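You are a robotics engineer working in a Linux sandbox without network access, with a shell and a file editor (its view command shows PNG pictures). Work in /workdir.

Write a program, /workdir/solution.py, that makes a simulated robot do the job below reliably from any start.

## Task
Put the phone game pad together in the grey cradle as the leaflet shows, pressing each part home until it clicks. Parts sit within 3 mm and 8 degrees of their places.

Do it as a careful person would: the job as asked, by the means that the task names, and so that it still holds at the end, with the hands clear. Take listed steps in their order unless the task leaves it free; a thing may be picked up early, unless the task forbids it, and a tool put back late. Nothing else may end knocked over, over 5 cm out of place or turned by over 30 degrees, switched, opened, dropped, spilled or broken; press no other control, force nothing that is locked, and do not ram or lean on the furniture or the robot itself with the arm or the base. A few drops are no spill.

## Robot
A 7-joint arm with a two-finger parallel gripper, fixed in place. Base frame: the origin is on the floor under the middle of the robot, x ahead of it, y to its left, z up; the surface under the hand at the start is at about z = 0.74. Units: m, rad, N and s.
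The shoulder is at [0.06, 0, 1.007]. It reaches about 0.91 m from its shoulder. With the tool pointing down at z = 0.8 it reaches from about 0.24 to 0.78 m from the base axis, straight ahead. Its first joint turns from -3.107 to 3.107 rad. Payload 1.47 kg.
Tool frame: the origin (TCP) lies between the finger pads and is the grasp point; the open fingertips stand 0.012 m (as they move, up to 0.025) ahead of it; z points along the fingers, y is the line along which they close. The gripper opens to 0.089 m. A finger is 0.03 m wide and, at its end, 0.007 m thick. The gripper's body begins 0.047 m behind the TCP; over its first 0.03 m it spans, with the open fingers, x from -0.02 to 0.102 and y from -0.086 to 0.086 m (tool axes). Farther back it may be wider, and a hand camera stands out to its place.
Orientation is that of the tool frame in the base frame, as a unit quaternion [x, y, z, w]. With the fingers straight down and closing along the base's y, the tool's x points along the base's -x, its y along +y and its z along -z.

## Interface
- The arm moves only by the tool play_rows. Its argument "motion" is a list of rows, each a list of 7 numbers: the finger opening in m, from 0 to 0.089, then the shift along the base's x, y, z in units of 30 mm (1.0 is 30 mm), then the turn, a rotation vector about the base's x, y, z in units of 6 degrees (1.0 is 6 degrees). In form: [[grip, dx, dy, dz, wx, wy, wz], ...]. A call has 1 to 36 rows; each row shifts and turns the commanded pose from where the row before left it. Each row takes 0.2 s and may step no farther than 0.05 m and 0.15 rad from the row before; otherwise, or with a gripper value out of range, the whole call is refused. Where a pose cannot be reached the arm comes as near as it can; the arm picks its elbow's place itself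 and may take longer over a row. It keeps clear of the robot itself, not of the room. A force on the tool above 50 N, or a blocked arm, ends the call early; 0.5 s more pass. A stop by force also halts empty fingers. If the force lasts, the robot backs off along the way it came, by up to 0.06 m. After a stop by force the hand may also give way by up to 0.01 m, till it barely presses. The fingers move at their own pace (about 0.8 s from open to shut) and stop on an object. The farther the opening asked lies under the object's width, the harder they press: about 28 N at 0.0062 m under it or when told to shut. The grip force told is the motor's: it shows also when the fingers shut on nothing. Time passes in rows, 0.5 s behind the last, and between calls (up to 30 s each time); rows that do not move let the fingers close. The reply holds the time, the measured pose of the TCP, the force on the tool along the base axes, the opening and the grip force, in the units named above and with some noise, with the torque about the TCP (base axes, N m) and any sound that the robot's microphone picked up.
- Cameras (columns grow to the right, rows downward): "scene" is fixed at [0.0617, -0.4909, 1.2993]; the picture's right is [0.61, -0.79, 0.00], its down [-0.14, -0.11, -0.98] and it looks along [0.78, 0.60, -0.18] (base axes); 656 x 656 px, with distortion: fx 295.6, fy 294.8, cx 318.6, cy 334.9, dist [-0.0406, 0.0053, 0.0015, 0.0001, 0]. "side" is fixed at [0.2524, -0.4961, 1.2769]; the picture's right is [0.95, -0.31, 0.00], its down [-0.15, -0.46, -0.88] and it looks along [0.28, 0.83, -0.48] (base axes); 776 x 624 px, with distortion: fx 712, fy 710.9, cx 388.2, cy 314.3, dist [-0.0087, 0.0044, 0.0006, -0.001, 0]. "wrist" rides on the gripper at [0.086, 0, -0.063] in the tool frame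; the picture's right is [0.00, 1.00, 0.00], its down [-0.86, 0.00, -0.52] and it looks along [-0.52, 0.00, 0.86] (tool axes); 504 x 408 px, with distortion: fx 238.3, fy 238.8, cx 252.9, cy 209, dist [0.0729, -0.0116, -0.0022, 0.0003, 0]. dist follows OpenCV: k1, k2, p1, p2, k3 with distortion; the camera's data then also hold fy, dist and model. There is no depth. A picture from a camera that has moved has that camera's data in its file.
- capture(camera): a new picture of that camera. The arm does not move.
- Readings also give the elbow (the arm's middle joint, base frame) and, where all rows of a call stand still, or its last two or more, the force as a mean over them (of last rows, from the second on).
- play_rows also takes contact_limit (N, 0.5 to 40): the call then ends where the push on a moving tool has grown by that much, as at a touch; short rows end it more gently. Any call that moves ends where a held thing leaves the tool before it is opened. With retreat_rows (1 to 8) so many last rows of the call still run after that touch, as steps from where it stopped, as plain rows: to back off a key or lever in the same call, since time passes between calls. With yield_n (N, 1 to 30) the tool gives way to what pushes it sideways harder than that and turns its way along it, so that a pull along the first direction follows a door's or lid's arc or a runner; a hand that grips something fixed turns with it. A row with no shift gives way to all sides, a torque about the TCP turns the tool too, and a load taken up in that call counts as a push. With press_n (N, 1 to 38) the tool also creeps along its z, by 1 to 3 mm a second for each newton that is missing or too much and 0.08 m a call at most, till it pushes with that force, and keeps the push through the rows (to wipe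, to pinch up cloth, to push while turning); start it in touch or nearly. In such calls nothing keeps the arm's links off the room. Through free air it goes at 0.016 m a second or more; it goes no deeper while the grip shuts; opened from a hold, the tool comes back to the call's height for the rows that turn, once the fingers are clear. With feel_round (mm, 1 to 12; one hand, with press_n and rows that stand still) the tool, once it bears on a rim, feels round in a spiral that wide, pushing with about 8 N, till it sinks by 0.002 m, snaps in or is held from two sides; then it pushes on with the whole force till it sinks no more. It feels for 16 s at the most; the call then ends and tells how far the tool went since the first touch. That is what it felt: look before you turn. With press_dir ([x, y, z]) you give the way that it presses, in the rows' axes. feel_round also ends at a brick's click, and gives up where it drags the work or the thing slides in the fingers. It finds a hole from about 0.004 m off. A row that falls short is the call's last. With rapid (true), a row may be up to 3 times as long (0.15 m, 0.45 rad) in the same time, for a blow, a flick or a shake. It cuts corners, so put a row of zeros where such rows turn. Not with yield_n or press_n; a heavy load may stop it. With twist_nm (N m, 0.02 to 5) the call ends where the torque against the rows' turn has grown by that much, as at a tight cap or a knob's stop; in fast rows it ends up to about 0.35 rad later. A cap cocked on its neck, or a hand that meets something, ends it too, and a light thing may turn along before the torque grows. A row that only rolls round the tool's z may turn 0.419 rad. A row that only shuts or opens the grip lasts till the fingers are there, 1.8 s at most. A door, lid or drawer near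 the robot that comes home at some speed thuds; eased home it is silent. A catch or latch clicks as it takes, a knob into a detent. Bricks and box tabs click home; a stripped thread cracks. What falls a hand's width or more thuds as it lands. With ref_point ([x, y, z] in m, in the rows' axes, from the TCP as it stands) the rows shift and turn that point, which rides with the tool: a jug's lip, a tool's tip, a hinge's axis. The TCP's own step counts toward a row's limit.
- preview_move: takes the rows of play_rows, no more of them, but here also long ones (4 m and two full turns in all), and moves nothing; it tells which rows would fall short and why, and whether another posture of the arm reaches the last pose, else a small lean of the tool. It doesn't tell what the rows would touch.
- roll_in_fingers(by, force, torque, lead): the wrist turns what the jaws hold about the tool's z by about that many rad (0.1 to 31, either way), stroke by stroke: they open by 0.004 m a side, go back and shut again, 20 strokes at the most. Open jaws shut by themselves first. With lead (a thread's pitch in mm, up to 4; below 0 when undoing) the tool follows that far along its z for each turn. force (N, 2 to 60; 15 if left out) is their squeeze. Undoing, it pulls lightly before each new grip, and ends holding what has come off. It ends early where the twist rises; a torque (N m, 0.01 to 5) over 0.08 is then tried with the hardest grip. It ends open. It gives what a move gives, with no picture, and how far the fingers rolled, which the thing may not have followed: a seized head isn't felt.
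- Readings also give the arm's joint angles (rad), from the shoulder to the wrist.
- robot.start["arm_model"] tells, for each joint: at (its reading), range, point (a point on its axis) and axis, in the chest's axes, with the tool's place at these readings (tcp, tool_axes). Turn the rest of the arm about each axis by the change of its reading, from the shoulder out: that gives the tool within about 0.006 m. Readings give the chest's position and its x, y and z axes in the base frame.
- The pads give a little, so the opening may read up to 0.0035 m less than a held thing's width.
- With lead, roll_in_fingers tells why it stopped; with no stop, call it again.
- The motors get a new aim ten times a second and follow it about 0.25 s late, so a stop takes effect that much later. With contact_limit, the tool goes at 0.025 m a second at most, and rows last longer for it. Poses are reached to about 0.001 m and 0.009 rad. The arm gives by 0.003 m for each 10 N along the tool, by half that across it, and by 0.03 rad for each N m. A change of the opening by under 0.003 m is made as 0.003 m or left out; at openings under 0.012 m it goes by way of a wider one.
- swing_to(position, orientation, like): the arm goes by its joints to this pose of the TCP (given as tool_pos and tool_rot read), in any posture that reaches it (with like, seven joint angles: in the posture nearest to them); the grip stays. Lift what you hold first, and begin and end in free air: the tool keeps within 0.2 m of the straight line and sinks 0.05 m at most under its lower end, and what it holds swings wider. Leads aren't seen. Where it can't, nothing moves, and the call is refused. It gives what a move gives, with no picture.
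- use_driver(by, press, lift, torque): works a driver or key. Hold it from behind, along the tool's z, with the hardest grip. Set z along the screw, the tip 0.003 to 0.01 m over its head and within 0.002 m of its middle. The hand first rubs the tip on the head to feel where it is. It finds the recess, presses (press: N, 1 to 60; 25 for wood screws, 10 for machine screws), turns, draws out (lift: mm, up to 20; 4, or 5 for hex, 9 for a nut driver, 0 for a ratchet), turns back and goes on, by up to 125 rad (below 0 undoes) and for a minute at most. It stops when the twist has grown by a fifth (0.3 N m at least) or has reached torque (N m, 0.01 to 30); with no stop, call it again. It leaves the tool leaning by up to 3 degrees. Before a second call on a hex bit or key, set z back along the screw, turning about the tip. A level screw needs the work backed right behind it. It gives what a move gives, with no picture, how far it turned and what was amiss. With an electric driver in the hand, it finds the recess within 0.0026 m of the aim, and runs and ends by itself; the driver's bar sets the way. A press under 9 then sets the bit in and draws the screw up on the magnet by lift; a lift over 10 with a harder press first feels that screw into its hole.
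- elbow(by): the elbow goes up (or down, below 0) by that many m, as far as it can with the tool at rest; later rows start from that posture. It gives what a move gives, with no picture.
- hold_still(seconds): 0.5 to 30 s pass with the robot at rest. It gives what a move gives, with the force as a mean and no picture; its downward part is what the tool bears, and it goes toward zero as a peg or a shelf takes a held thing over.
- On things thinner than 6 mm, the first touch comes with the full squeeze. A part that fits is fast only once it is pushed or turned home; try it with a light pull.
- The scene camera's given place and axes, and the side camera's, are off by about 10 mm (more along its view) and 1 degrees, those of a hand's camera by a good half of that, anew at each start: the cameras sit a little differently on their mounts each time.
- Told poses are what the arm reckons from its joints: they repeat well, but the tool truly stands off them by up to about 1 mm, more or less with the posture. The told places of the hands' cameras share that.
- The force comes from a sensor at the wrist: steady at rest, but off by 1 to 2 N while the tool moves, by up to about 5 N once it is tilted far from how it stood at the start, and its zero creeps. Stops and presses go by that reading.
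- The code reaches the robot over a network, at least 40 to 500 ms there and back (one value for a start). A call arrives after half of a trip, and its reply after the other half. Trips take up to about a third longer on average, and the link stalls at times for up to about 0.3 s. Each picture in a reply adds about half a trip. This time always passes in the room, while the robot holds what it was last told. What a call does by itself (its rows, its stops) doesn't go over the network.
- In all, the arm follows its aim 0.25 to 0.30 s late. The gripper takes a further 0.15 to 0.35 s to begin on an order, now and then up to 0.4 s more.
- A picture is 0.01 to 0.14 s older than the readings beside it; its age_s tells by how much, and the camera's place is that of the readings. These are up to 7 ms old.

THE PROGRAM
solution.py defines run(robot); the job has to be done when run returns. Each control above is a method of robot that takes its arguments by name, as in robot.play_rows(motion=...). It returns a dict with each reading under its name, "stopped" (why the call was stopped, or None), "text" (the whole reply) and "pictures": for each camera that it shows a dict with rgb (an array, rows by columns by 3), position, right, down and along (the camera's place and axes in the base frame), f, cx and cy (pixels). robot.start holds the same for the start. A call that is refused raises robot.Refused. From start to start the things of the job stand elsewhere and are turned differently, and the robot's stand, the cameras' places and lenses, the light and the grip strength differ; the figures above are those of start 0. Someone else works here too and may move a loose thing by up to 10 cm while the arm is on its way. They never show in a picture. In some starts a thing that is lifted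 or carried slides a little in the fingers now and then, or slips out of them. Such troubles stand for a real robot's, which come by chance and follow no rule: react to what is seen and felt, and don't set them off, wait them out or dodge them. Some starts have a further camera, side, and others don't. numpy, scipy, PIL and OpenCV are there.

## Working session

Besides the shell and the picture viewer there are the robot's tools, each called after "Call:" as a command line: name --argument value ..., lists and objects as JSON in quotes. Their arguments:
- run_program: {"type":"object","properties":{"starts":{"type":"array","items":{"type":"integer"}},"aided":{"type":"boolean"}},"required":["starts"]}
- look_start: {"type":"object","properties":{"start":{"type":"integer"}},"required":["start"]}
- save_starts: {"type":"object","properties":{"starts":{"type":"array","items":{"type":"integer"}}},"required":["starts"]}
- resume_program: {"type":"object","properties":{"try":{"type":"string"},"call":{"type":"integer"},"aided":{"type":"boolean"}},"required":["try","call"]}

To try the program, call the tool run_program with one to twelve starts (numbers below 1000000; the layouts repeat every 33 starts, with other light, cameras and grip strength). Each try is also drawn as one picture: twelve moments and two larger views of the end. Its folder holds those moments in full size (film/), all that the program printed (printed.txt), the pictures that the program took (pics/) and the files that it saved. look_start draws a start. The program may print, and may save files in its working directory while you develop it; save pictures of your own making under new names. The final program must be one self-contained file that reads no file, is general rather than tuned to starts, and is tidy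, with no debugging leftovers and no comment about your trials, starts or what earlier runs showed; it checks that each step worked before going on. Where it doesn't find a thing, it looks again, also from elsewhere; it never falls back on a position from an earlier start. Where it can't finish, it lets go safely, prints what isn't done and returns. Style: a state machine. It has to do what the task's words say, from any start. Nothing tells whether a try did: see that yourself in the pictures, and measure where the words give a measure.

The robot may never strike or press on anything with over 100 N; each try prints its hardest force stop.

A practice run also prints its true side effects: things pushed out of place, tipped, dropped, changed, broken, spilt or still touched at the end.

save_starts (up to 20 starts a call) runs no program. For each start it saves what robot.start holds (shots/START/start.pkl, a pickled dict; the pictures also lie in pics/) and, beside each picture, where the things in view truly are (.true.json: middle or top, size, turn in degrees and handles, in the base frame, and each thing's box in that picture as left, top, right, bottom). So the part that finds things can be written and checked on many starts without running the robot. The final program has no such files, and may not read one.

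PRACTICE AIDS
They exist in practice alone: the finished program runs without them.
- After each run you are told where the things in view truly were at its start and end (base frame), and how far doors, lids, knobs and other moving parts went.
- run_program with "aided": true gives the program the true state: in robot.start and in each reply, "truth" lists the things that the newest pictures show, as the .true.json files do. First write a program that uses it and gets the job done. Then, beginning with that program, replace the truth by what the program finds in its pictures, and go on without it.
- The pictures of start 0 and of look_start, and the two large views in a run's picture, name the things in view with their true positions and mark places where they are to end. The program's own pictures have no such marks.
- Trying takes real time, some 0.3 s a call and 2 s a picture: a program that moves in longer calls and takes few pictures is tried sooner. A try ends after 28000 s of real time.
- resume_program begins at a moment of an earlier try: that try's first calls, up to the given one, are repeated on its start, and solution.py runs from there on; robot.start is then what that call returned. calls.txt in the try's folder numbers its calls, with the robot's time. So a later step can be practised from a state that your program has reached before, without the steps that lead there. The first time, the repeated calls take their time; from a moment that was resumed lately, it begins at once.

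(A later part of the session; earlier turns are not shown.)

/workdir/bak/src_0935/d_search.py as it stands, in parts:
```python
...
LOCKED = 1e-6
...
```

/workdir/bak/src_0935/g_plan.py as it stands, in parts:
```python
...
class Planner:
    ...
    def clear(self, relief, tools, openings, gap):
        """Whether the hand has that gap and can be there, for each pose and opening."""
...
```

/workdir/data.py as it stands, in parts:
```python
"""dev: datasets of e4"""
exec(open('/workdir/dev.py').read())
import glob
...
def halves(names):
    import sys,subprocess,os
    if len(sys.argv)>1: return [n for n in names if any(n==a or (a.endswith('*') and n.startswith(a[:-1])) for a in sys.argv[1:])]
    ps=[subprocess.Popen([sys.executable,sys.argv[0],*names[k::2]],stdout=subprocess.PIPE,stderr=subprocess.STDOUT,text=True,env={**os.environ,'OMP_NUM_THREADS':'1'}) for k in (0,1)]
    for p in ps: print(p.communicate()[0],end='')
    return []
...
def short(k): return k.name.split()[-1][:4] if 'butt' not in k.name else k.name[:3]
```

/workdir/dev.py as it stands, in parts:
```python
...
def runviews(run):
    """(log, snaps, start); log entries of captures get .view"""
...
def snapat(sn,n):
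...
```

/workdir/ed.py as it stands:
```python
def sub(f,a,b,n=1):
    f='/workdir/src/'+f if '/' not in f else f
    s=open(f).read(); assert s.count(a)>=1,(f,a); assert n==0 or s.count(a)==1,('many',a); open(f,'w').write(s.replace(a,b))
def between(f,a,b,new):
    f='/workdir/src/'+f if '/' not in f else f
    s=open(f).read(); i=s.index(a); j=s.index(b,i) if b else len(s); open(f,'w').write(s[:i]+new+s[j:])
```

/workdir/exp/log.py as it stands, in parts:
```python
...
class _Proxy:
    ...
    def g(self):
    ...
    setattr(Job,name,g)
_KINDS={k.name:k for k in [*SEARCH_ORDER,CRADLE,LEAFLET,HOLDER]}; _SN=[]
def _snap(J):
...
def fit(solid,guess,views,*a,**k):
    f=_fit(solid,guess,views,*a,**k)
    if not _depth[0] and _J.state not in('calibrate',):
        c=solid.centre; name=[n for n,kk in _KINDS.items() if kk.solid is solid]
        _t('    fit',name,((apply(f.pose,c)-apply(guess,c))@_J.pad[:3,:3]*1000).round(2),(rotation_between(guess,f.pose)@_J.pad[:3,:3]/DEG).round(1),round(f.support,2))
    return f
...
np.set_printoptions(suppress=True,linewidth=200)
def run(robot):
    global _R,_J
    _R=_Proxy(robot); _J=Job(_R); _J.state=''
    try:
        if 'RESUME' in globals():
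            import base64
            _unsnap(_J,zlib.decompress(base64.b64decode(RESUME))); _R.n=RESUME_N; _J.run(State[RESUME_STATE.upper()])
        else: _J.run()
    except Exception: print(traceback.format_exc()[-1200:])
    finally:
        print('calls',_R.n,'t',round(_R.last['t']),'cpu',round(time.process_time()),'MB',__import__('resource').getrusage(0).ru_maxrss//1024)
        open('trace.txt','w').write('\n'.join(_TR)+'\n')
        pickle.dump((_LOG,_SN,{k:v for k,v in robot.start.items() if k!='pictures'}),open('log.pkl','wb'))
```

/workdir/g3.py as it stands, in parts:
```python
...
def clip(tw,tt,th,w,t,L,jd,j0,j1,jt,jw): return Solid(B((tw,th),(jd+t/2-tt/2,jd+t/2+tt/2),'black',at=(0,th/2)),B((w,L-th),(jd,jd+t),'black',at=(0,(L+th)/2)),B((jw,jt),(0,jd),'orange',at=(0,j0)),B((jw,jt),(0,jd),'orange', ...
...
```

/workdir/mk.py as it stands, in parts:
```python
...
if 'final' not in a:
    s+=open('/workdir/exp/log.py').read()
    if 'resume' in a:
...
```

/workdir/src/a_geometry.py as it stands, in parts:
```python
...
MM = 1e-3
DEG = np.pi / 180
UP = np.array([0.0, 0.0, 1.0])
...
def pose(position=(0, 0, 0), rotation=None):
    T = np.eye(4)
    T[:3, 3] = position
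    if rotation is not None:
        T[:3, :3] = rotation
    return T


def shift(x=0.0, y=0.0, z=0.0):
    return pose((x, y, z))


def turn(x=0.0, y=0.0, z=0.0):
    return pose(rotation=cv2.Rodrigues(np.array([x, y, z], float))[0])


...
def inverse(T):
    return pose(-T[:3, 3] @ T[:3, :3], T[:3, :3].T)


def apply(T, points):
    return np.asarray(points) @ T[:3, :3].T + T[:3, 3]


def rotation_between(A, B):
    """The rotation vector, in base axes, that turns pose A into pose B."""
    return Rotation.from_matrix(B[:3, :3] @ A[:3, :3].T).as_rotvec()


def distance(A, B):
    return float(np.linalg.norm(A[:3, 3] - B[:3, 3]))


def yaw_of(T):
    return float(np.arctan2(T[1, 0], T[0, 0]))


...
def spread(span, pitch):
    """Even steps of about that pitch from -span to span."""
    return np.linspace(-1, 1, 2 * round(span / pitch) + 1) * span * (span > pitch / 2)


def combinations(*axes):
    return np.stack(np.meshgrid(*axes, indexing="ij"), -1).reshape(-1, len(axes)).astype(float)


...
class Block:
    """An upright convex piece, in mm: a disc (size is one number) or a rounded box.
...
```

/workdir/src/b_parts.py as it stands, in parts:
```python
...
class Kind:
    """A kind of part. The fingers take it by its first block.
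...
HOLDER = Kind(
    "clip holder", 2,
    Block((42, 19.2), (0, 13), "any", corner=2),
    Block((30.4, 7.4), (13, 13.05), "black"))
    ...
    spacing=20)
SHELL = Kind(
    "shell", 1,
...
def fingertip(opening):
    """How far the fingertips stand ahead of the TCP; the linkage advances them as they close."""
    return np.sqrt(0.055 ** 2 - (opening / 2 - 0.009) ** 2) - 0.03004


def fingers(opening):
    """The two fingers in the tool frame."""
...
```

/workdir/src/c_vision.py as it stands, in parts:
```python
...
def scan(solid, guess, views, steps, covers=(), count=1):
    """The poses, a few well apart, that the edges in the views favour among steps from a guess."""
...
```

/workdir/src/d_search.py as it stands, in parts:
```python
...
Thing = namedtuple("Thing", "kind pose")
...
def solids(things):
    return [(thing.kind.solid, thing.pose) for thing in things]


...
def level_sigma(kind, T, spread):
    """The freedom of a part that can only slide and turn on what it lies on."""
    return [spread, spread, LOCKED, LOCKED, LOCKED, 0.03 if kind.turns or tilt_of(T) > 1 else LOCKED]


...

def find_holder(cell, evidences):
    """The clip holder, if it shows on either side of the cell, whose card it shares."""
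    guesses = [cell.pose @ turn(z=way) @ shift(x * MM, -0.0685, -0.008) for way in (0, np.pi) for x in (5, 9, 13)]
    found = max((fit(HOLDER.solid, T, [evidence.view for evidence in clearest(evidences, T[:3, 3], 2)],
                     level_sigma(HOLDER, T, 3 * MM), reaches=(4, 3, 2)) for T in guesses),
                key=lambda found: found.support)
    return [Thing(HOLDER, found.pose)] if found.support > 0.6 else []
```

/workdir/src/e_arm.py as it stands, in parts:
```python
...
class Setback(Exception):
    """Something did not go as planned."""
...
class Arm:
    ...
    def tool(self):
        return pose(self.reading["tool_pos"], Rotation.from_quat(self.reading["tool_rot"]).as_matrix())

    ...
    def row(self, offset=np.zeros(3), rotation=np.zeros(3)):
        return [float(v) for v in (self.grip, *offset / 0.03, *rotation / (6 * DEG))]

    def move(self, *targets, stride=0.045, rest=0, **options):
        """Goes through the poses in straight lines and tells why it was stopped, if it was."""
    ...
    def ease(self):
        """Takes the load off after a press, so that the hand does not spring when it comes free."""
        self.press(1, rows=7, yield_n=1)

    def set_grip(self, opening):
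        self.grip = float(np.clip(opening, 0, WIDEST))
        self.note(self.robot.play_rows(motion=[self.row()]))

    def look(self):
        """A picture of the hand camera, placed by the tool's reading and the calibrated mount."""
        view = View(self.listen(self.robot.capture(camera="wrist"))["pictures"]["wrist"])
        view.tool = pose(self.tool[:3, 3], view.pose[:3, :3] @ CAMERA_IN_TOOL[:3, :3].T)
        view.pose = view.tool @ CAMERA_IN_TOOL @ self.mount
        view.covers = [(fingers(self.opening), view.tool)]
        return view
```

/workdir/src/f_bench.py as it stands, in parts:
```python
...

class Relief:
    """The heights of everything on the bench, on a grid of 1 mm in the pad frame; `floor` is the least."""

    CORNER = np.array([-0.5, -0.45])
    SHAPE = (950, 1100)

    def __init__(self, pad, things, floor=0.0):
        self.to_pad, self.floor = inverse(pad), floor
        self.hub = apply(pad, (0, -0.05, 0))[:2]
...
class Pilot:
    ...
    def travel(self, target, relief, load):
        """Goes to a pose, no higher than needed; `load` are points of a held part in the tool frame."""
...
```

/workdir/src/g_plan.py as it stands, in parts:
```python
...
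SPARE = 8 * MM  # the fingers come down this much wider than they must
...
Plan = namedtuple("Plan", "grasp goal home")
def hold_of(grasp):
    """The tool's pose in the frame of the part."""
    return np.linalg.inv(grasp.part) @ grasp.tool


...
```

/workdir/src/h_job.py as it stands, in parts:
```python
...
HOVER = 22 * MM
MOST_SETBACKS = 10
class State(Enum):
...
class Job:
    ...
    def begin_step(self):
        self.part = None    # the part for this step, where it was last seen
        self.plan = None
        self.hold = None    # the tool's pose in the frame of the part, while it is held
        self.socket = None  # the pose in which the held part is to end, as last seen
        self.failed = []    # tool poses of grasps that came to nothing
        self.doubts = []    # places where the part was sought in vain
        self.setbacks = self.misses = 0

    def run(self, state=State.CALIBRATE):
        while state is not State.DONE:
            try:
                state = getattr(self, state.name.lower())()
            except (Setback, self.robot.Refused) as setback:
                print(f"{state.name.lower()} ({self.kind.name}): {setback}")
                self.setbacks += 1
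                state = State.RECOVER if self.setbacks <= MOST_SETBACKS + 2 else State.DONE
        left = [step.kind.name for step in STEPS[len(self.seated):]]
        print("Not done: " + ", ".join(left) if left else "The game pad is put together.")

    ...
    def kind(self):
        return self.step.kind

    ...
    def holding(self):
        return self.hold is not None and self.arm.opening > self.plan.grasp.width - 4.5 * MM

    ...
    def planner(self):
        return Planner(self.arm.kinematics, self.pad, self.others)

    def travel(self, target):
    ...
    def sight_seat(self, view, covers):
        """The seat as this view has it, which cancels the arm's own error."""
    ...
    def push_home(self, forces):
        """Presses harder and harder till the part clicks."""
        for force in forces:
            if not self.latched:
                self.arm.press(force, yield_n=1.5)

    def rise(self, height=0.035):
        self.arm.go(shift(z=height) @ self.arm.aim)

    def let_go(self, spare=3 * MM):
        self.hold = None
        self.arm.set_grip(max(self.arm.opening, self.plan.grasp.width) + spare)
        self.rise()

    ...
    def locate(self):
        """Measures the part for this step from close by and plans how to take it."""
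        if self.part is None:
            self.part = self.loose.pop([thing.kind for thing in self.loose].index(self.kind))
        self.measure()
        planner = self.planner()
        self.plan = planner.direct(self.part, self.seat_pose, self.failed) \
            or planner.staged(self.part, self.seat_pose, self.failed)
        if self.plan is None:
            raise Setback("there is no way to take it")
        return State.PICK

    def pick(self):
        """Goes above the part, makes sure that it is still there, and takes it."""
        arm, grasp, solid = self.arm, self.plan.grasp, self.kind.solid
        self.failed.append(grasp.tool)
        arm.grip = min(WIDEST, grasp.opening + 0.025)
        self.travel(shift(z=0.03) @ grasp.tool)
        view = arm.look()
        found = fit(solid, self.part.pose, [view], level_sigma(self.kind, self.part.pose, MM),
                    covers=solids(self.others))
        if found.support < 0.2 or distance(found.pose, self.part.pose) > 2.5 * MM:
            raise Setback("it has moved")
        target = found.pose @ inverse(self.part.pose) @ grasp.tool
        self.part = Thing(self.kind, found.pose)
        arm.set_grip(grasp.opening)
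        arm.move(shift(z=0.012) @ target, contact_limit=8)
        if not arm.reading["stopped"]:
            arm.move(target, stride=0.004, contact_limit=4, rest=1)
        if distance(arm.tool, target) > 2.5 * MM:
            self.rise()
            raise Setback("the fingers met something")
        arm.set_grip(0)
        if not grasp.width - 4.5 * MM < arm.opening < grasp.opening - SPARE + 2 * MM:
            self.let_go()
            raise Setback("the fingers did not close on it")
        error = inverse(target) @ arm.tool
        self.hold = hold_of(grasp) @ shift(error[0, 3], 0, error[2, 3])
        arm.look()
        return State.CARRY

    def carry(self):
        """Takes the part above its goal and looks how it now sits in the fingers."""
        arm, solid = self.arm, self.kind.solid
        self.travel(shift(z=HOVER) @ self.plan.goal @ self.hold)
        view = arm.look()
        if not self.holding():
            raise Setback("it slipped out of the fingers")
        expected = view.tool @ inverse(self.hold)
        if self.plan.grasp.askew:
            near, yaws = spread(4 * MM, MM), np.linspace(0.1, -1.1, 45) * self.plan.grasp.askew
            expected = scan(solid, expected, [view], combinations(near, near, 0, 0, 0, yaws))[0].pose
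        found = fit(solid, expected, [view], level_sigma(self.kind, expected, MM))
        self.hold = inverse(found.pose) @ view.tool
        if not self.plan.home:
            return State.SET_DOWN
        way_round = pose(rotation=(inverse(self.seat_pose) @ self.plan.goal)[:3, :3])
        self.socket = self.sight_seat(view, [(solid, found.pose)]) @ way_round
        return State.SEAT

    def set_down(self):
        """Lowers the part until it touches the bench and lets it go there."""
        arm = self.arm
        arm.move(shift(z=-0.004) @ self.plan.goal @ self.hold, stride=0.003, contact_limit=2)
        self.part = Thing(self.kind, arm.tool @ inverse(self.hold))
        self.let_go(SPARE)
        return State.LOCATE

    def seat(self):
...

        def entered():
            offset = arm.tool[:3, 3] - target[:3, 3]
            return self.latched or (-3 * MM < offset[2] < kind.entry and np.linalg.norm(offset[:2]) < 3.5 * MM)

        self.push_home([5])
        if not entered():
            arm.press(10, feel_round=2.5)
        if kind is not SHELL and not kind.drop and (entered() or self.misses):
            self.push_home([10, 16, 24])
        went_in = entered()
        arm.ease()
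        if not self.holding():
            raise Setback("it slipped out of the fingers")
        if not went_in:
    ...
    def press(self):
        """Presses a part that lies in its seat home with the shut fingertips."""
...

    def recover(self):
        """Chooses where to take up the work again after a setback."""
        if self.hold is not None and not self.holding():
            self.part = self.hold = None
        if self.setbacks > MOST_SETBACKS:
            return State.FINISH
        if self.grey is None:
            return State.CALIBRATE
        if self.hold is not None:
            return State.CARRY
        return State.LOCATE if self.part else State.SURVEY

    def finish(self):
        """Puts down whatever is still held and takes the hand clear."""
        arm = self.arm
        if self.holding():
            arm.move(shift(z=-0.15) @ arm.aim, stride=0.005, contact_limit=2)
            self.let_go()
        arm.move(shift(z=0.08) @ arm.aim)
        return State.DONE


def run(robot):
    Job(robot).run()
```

```bash
cd /workdir && python - <<'E'
from ed import *
sub('b_parts.py','''SHELL = Kind(''','''BUMP = Kind("bump", 2, Block((44, 18), (-30, 0.5), "any"), spacing=20)  # stands for what a finger has met
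SHELL = Kind(''')
sub('exp/log.py',"LEAFLET,HOLDER]}","LEAFLET,HOLDER,BUMP]}")
sub('/workdir/dev.py',"LEAFLET,HOLDER]}","LEAFLET,HOLDER,BUMP]}")
sub('h_job.py','''        self.doubts = []    # places''','''        self.bumps = []     # what the fingers have met
        self.doubts = []    # places''')
sub('h_job.py',"self.pad, self.others)\n","self.pad, self.others + self.bumps)\n")
sub('h_job.py','''        if self.plan is None:
            raise''','''        if self.plan is None:
            self.bumps = []
            raise''')
between('h_job.py',"        if distance(arm.tool, target) > 2.5 * MM:","    def set_down",'''        if distance(arm.tool, target) > 2.5 * MM:
            self.bumps += under_fingers(arm.tool, arm.opening)
            self.rise()
            raise Setback("the fingers met something")
        arm.set_grip(0)
        if not grasp.width - 4.5 * MM < arm.opening < grasp.opening - SPARE + 2 * MM:
            self.let_go()
            raise Setback("the fingers did not close on it")
        view, error = arm.look(), inverse(target) @ arm.tool
        expected = view.tool @ inverse(hold_of(grasp) @ shift(error[0, 3], 0, error[2, 3]))
        self.part = Thing(self.kind, find_gripped(self.kind, expected, view, grasp.askew, solids(self.others)).pose)
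        self.hold = inverse(self.part.pose) @ view.tool
        return State.CARRY

    def carry(self):
        """Takes the part above its goal and looks how it now sits in the fingers."""
        arm = self.arm
        self.travel(shift(z=HOVER) @ self.plan.goal @ self.hold)
        view = arm.look()
        if not self.holding():
            raise Setback("it slipped out of the fingers")
        found = find_carried(self.kind, view.tool @ inverse(self.hold), view)
        self.hold = inverse(found.pose) @ view.tool
        if not self.plan.home:
            return State.SET_DOWN
        way_round = pose(rotation=(inverse(self.seat_pose) @ self.plan.goal)[:3, :3])
        self.socket = self.sight_seat(view, [(self.kind.solid, found.pose)]) @ way_round
        return State.SEAT

''')
between('h_job.py',"        def entered():","        if not self.holding():\n            raise Setback(\"it slipped out of the fingers\")\n        if not went_in",'''        def entered():
            offset = arm.tool[:3, 3] - target[:3, 3]
            return self.latched or (-3 * MM < offset[2] < kind.entry + 0.8 * MM * min(self.misses, 2)
                                    and np.linalg.norm(offset[:2]) < 3.5 * MM)

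        self.push_home([5])
        if not entered():
            arm.press(10, feel_round=2.5)
        went_in = entered()
        if went_in and kind is not SHELL and not kind.drop:
            self.push_home([10, 16, 24])
        arm.ease()
''')
between('h_job.py',"    def recover(self):","def run(robot)",'''    def recover(self):
        """Chooses where to take up the work again; a part that keeps missing its seat is put back."""
        if self.hold is not None and not self.holding():
            self.part = self.hold = None
        if self.hold is not None and self.setbacks <= MOST_SETBACKS + 1:
            if self.setbacks % 2 == 0 or self.setbacks > MOST_SETBACKS:
                self.plan = Plan(self.plan.grasp, self.part.pose, False)
            return State.CARRY
        if self.setbacks > MOST_SETBACKS:
            return State.FINISH
        if self.grey is None:
            return State.CALIBRATE
        return State.LOCATE if self.part else State.SURVEY

    def finish(self):
        """Puts down whatever is still held and takes the hand clear."""
        arm = self.arm
        if self.holding():
            arm.move(shift(z=-0.15) @ arm.aim, stride=0.005, contact_limit=2)
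            self.let_go()
        arm.move(shift(z=0.08) @ arm.aim)
        return State.DONE


''')
sub('h_job.py','''        self.let_go(SPARE)
        return State.LOCATE
''','''        self.let_go(SPARE)
        return State.LOCATE if self.setbacks <= MOST_SETBACKS else State.FINISH
''')
sub('h_job.py',"self.setbacks <= MOST_SETBACKS + 2 else","self.setbacks <= MOST_SETBACKS + 3 else")
sub('h_job.py',"arm.move(shift(z=-0.004) @ self.plan.goal @ self.hold, stride=0.003","arm.move(shift(z=-0.008) @ self.plan.goal @ self.hold, stride=0.003")
sub('f_bench.py',"class Relief:",'''def under_fingers(tool, opening):
    """Bumps that end at the lowest edges of the two fingertips."""
    edge = np.clip(-tool[2, 0], -0.1, 0.1) * 0.15
    places = apply(tool, [(edge, side * (opening / 2 + 6 * MM), fingertip(opening)) for side in (-1, 1)])
    return [Thing(BUMP, shift(*place) @ turn(z=yaw_of(tool))) for place in places]


class Relief:''')
sub('d_search.py',"def find_holder",'''def find_gripped(kind, expected, view, askew, covers):
    """The pose of a part that the jaws have just shut on, which may have shoved and turned it."""
    solid = kind.solid
    if askew:
        near, yaws = spread(4 * MM, MM), np.linspace(0.1, -1.1, 45) * askew
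        expected = scan(solid, expected, [view], combinations(near, near, 0, 0, 0, yaws), covers)[0].pose
    return fit(solid, expected, [view], level_sigma(kind, expected, MM), covers=covers)


def find_carried(kind, expected, view):
    """The pose of a part in the jaws, which may have slid down or swung round between them."""
    solid, closing = kind.solid, view.tool[:3, 1]
    still = fit(solid, expected, [view], level_sigma(kind, expected, 0.5 * MM))
    frame = pose(apply(expected, solid.centre), np.c_[np.cross(closing, UP), closing, UP])
    steps = combinations(spread(2 * MM, MM), 0, np.arange(-14, 7, 0.7) * MM, 0, spread(0.3, MM / solid.radius), 0)
    steps = steps[np.abs(steps[:, 0]) <= MM + np.abs(steps[:, 4]) * solid.radius]
    guess = scan(solid, expected, [view], (steps.reshape(-1, 3) @ frame[:3, :3].T).reshape(-1, 6))[0].pose
    frame[:3, 3] = apply(guess, solid.centre)
    slid = fit(solid, guess, [view], [0.3 * MM, 0.3 * MM, 2 * MM, LOCKED, 0.02, 0.01], frame)
    shoved = np.linalg.norm(apply(still.pose, solid.centre) - apply(expected, solid.centre)) > 1.3 * MM
    return slid if slid.support > still.support * (0.9 if shoved else 1.35) else still


def find_holder''')
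E
cat > t23.py <<'E'
"""in-hand fits on logged runs: post-close and hover views; synthetic slides by moving the expectation"""
exec(open('data.py').read())
import sys
runs=sorted(d.split('/')[1] for d in glob.glob('runs/02*/log.pkl'))
for name in halves(runs):
    log,sn,st=runviews(name); row=[]; ok=[]
    for i,x in enumerate(sn[:-1]):
        if x[1]!='carry' or sn[i-1][1]!='pick': continue
        J=snapat(sn[:i+1],x[0]); k=J.kind; V=[e['view'] for e in log if 'view' in e and x[0]<=e['n']<=sn[i+1][0]]
        if len(V)<2: continue
        a,b=V[0],V[-1]; c=k.solid.centre
        e0=a.tool@inverse(J.hold); g=find_gripped(k,e0,a,J.plan.grasp.askew,solids(J.others)); hold=inverse(g.pose)@a.tool
        e1=b.tool@inverse(hold); f=find_carried(k,e1,b)
        F=np.c_[np.cross(b.tool[:3,1],UP),b.tool[:3,1],UP]
        d=(apply(f.pose,c)-apply(e1,c))@F*1000; r=rotation_between(e1,f.pose)@F/DEG
        txt=f"{x[0]}{short(k)} {g.support:.2f}>{f.support:.2f} {d.round(1)} r{r[1]:.0f}"
        if abs(d[2])>0.01 or np.linalg.norm(d)>0.8: row.append(txt)
        for s in (2,5):
            f2=find_carried(k,shift(z=s*MM)@e1,b); err=(apply(f2.pose,c)-apply(f.pose,c))@F*1000; ang=np.linalg.norm(rotation_between(f.pose,f2.pose)[:2])/DEG
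            good=np.hypot(*err[:2])<1 and abs(err[2])<1.5 and ang<4; ok.append(good)
            if not good: row.append(f"S{s}:{short(k)} {err.round(1)} {ang:.0f}")
    print(name,f'{sum(ok)}/{len(ok)}','|'.join(row).replace('  ',' ').replace('[ ','['),flush=True)
E
time OMP_NUM_THREADS=1 python t23.py
```

```text
020_start67 23/34 S2:moto [-0.8 0.1 2. ] 0|271modu 0.59>0.75 [-0.7 -0.4 -0. ] r-0|S2:modu [1.7 -0.1 -2.4] 4|345red 0.38>0.61 [-2.1  0.5 -13.3] r9|S2:red [1.7 0.2 15.3] 9|S5:red [4.2 0.1 11.3] 18|390ora 0.41>0.68 [0.9 -0.1 -0.4] r-16|S2:ora [-1.  0.2 2.4] 16|412tea 0.15>0.49 [-0.9 0.2 -0. ] r0|S2:tea [3.1 -0.3 -4.4] 9|S5:tea [3.1 -0.2 -4.4] 9|435whi 0.44>0.80 [-1.1 0.1 3.3] r1|S2:whi [1.1 -0. -1.3] 1|S2:pur [-0.5 0.2 2. ] 0|S5:pur [1.9 -0.3 -1.9] 8|S2:cap [-1.2 -0.2 2. ] 0
020_start70 20/34 S2:boar [-0. 0. 2.] 0|S2:modu [1.5 -0. -1.7] 3|300cove 0.63>0.64 [-0.1 -0.2 0.4] r2|399red 0.30>0.77 [1. -0.3 -3.2] r-8|S2:red [0.1 0.1 -0.3] 6|S5:red [0.1 0.1 -0.3] 6|446ora 0.31>0.63 [-0.3  0. -13.7] r19|S2:ora [-2.  0.1 2.5] 1|S5:ora [-2.  0.1 2.6] 1|S2:tea [-1.2 -0.7 -11.6] 17|S5:tea [-2.1 -0.7 -10.2] 16|S2:whi [-0.1 0.  2. ] 0|S5:whi [1.6 0.1 -1.1] 16|510pur 0.23>0.62 [0.9 0.5 0. ] r0|S2:pur [-1.8 0.1 2. ] 0|S2:cap [-0.2 0.1 2. ] 0|S5:cap [-0.2 0.4 5. ] 0|S2:cap [1.3 -0.1 -1.3] 1
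020_start72 18/26 S2:moto [-1.2 0.  0.5] 1|S2:moto [-0.9 0.1 2. ] 0|S2:boar [-0.  0.1 2. ] 0|310red 0.41>0.70 [-2. -0.8 1.9] r-18|S2:key [0.3 0. -2.9] 13|S5:key [-0.6 0.1 -2.7] 13|S2:ora [-1.7  0.4 -13.7] 18|377tea 0.40>0.66 [2.2 0.1 -3.9] r9|S2:tea [-1.  0.1 1. ] 0|S5:tea [-1.  0.1 1. ] 0|398whi 0.50>0.67 [-0.1 -0.  2. ] r1
020_start75 17/24 S2:moto [-0.9 0.  2. ] 0|S2:boar [-0.  0.1 2. ] 0|S2:modu [1. -0. -0.9] 0|S5:modu [1. -0. -0.9] 0|S2:modu [1. -0. -1.] 1|S5:modu [1.3 -0. -1.2] 0|S2:cove [-0.1 0.2 2. ] 0|302red 0.35>0.74 [2.2 0. -1.6] r-10|349ora 0.47>0.68 [-0.1 0.  2.1] r1|371tea 0.36>0.67 [2.1 -0.5 -1.7] r9
020_start87 7/8 S2:moto [-1.  0.1 2. ] 0
020_start68 2/2 72shel 0.35>0.40 [-0.4 0. -4.8] r0
020_start71 11/16 S2:moto [-0.8 0.1 2. ] 0|S2:modu [1.5 -0.1 9.6] 13|S5:modu [-1.4 0.1 12.2] 14|S2:modu [2. -0. -2.8] 9|S5:modu [2. -0. -2.6] 8
020_start73 19/34 S2:moto [1.5 0. -1.7] 11|S5:moto [1. 0. -1.] 11|S2:moto [2.2 0.2 -2.3] 3|S5:moto [2.1 0.2 -2.1] 4|S2:moto [0.5 -0.  2. ] 0|S2:boar [-0.4 0.1 2. ] 0|S2:modu [1.2 0. -1.4] 2|S5:modu [1.2 0. -1.4] 2|361red 0.25>0.67 [1.9 0.4 -2.6] r-17|407ora 0.34>0.67 [2.3 0. -1.4] r-10|S2:ora [-2.5 -0.3 3.4] 10|S5:ora [-2.3 -0. -6.7] 1|441tea 0.34>0.64 [2.1 -0.4 -1.7] r-9|S2:whi [-0.1 0.2 2. ] 0|S5:whi [2.1 0.1 -1.6] 9|S2:pur [-1.4 -0.4 -13.5] 18|S2:cap [-1.4 0.2 2. ] 0|S5:cap [1.  0.1 -1. ] 1
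020_start82 21/36 S2:moto [2. -0. -0.6] 5|S2:modu [1.4 -0. -1.4] 1|S5:modu [1.4 -0. -1.4] 1|289red 0.29>0.81 [2.1 0.4 -2.6] r-9|S2:red [-3.2 0.1 4.6] 9|S2:ora [-0.6 -0.1 2. ] 0|S5:ora [-0.2 -0.1 5. ] 0|371tea 0.24>0.87 [-2.3 -0.1 -10. ] r-8|S2:tea [0.1 -0.  2. ] 0|S5:tea [2.1 -0.4 -2. ] 9|S2:whi [-1.3 -0.2 2. ] 0|S5:whi [-2.5 0.2 1.9] 17|439pur 0.33>0.71 [-1.1 -0.2 -14.5] r18|S5:pur [1.1 0.1 12.6] 8|S2:cap [-2.4  0. -13.3] 6|S5:cap [-2.2  0.1 -10.9] 4|S2:cap [-2.1  0.1 -12.8] 3|S5:clip [0.4 -0.  5. ] 0
020_start97 22/34 S2:moto [1.5 -0. -0.4] 2|S2:moto [-0.3 0.3 2. ] 0|S5:moto [-0.1 0.  5. ] 0|S2:modu [1.1 -0. -1.1] 0|S5:modu [1.1 -0. -1.1] 0|293cove 0.59>0.64 [-0.3 -0.1 0.6] r3|382red 0.34>0.72 [1.9 -0. -1.2] r-17|428ora 0.04>0.46 [1. -0.1 0. ] r-0|S2:ora [-1.2 -0.1 2. ] 0|S5:ora [-2.1 0.  2.9] 1|467tea 0.27>0.82 [-2.1 -0.3 -13. ] r-9|S5:tea [0.5 0.1 2.7] 0|486tea 0.37>0.66 [2.1 0. -1.5] r-10|S5:tea [-0.3 0.  0.4] 7|579whi 0.50>0.80 [2.1 0.1 -0.2] r7|S2:whi [-3.2 0.3 2.2] 7|S2:pur [2.1 0.1 -2. ] 9|S5:pur [2.1 0.1 -2. ] 9
real	0m24.058s
user	0m40.010s
sys	0m3.523s
```

```bash
cd /workdir && wc -l src/*.py
```

```text
  228 src/a_geometry.py
  177 src/b_parts.py
  226 src/c_vision.py
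  315 src/d_search.py
  180 src/e_arm.py
  179 src/f_bench.py
  203 src/g_plan.py
  384 src/h_job.py
 1892 total
```

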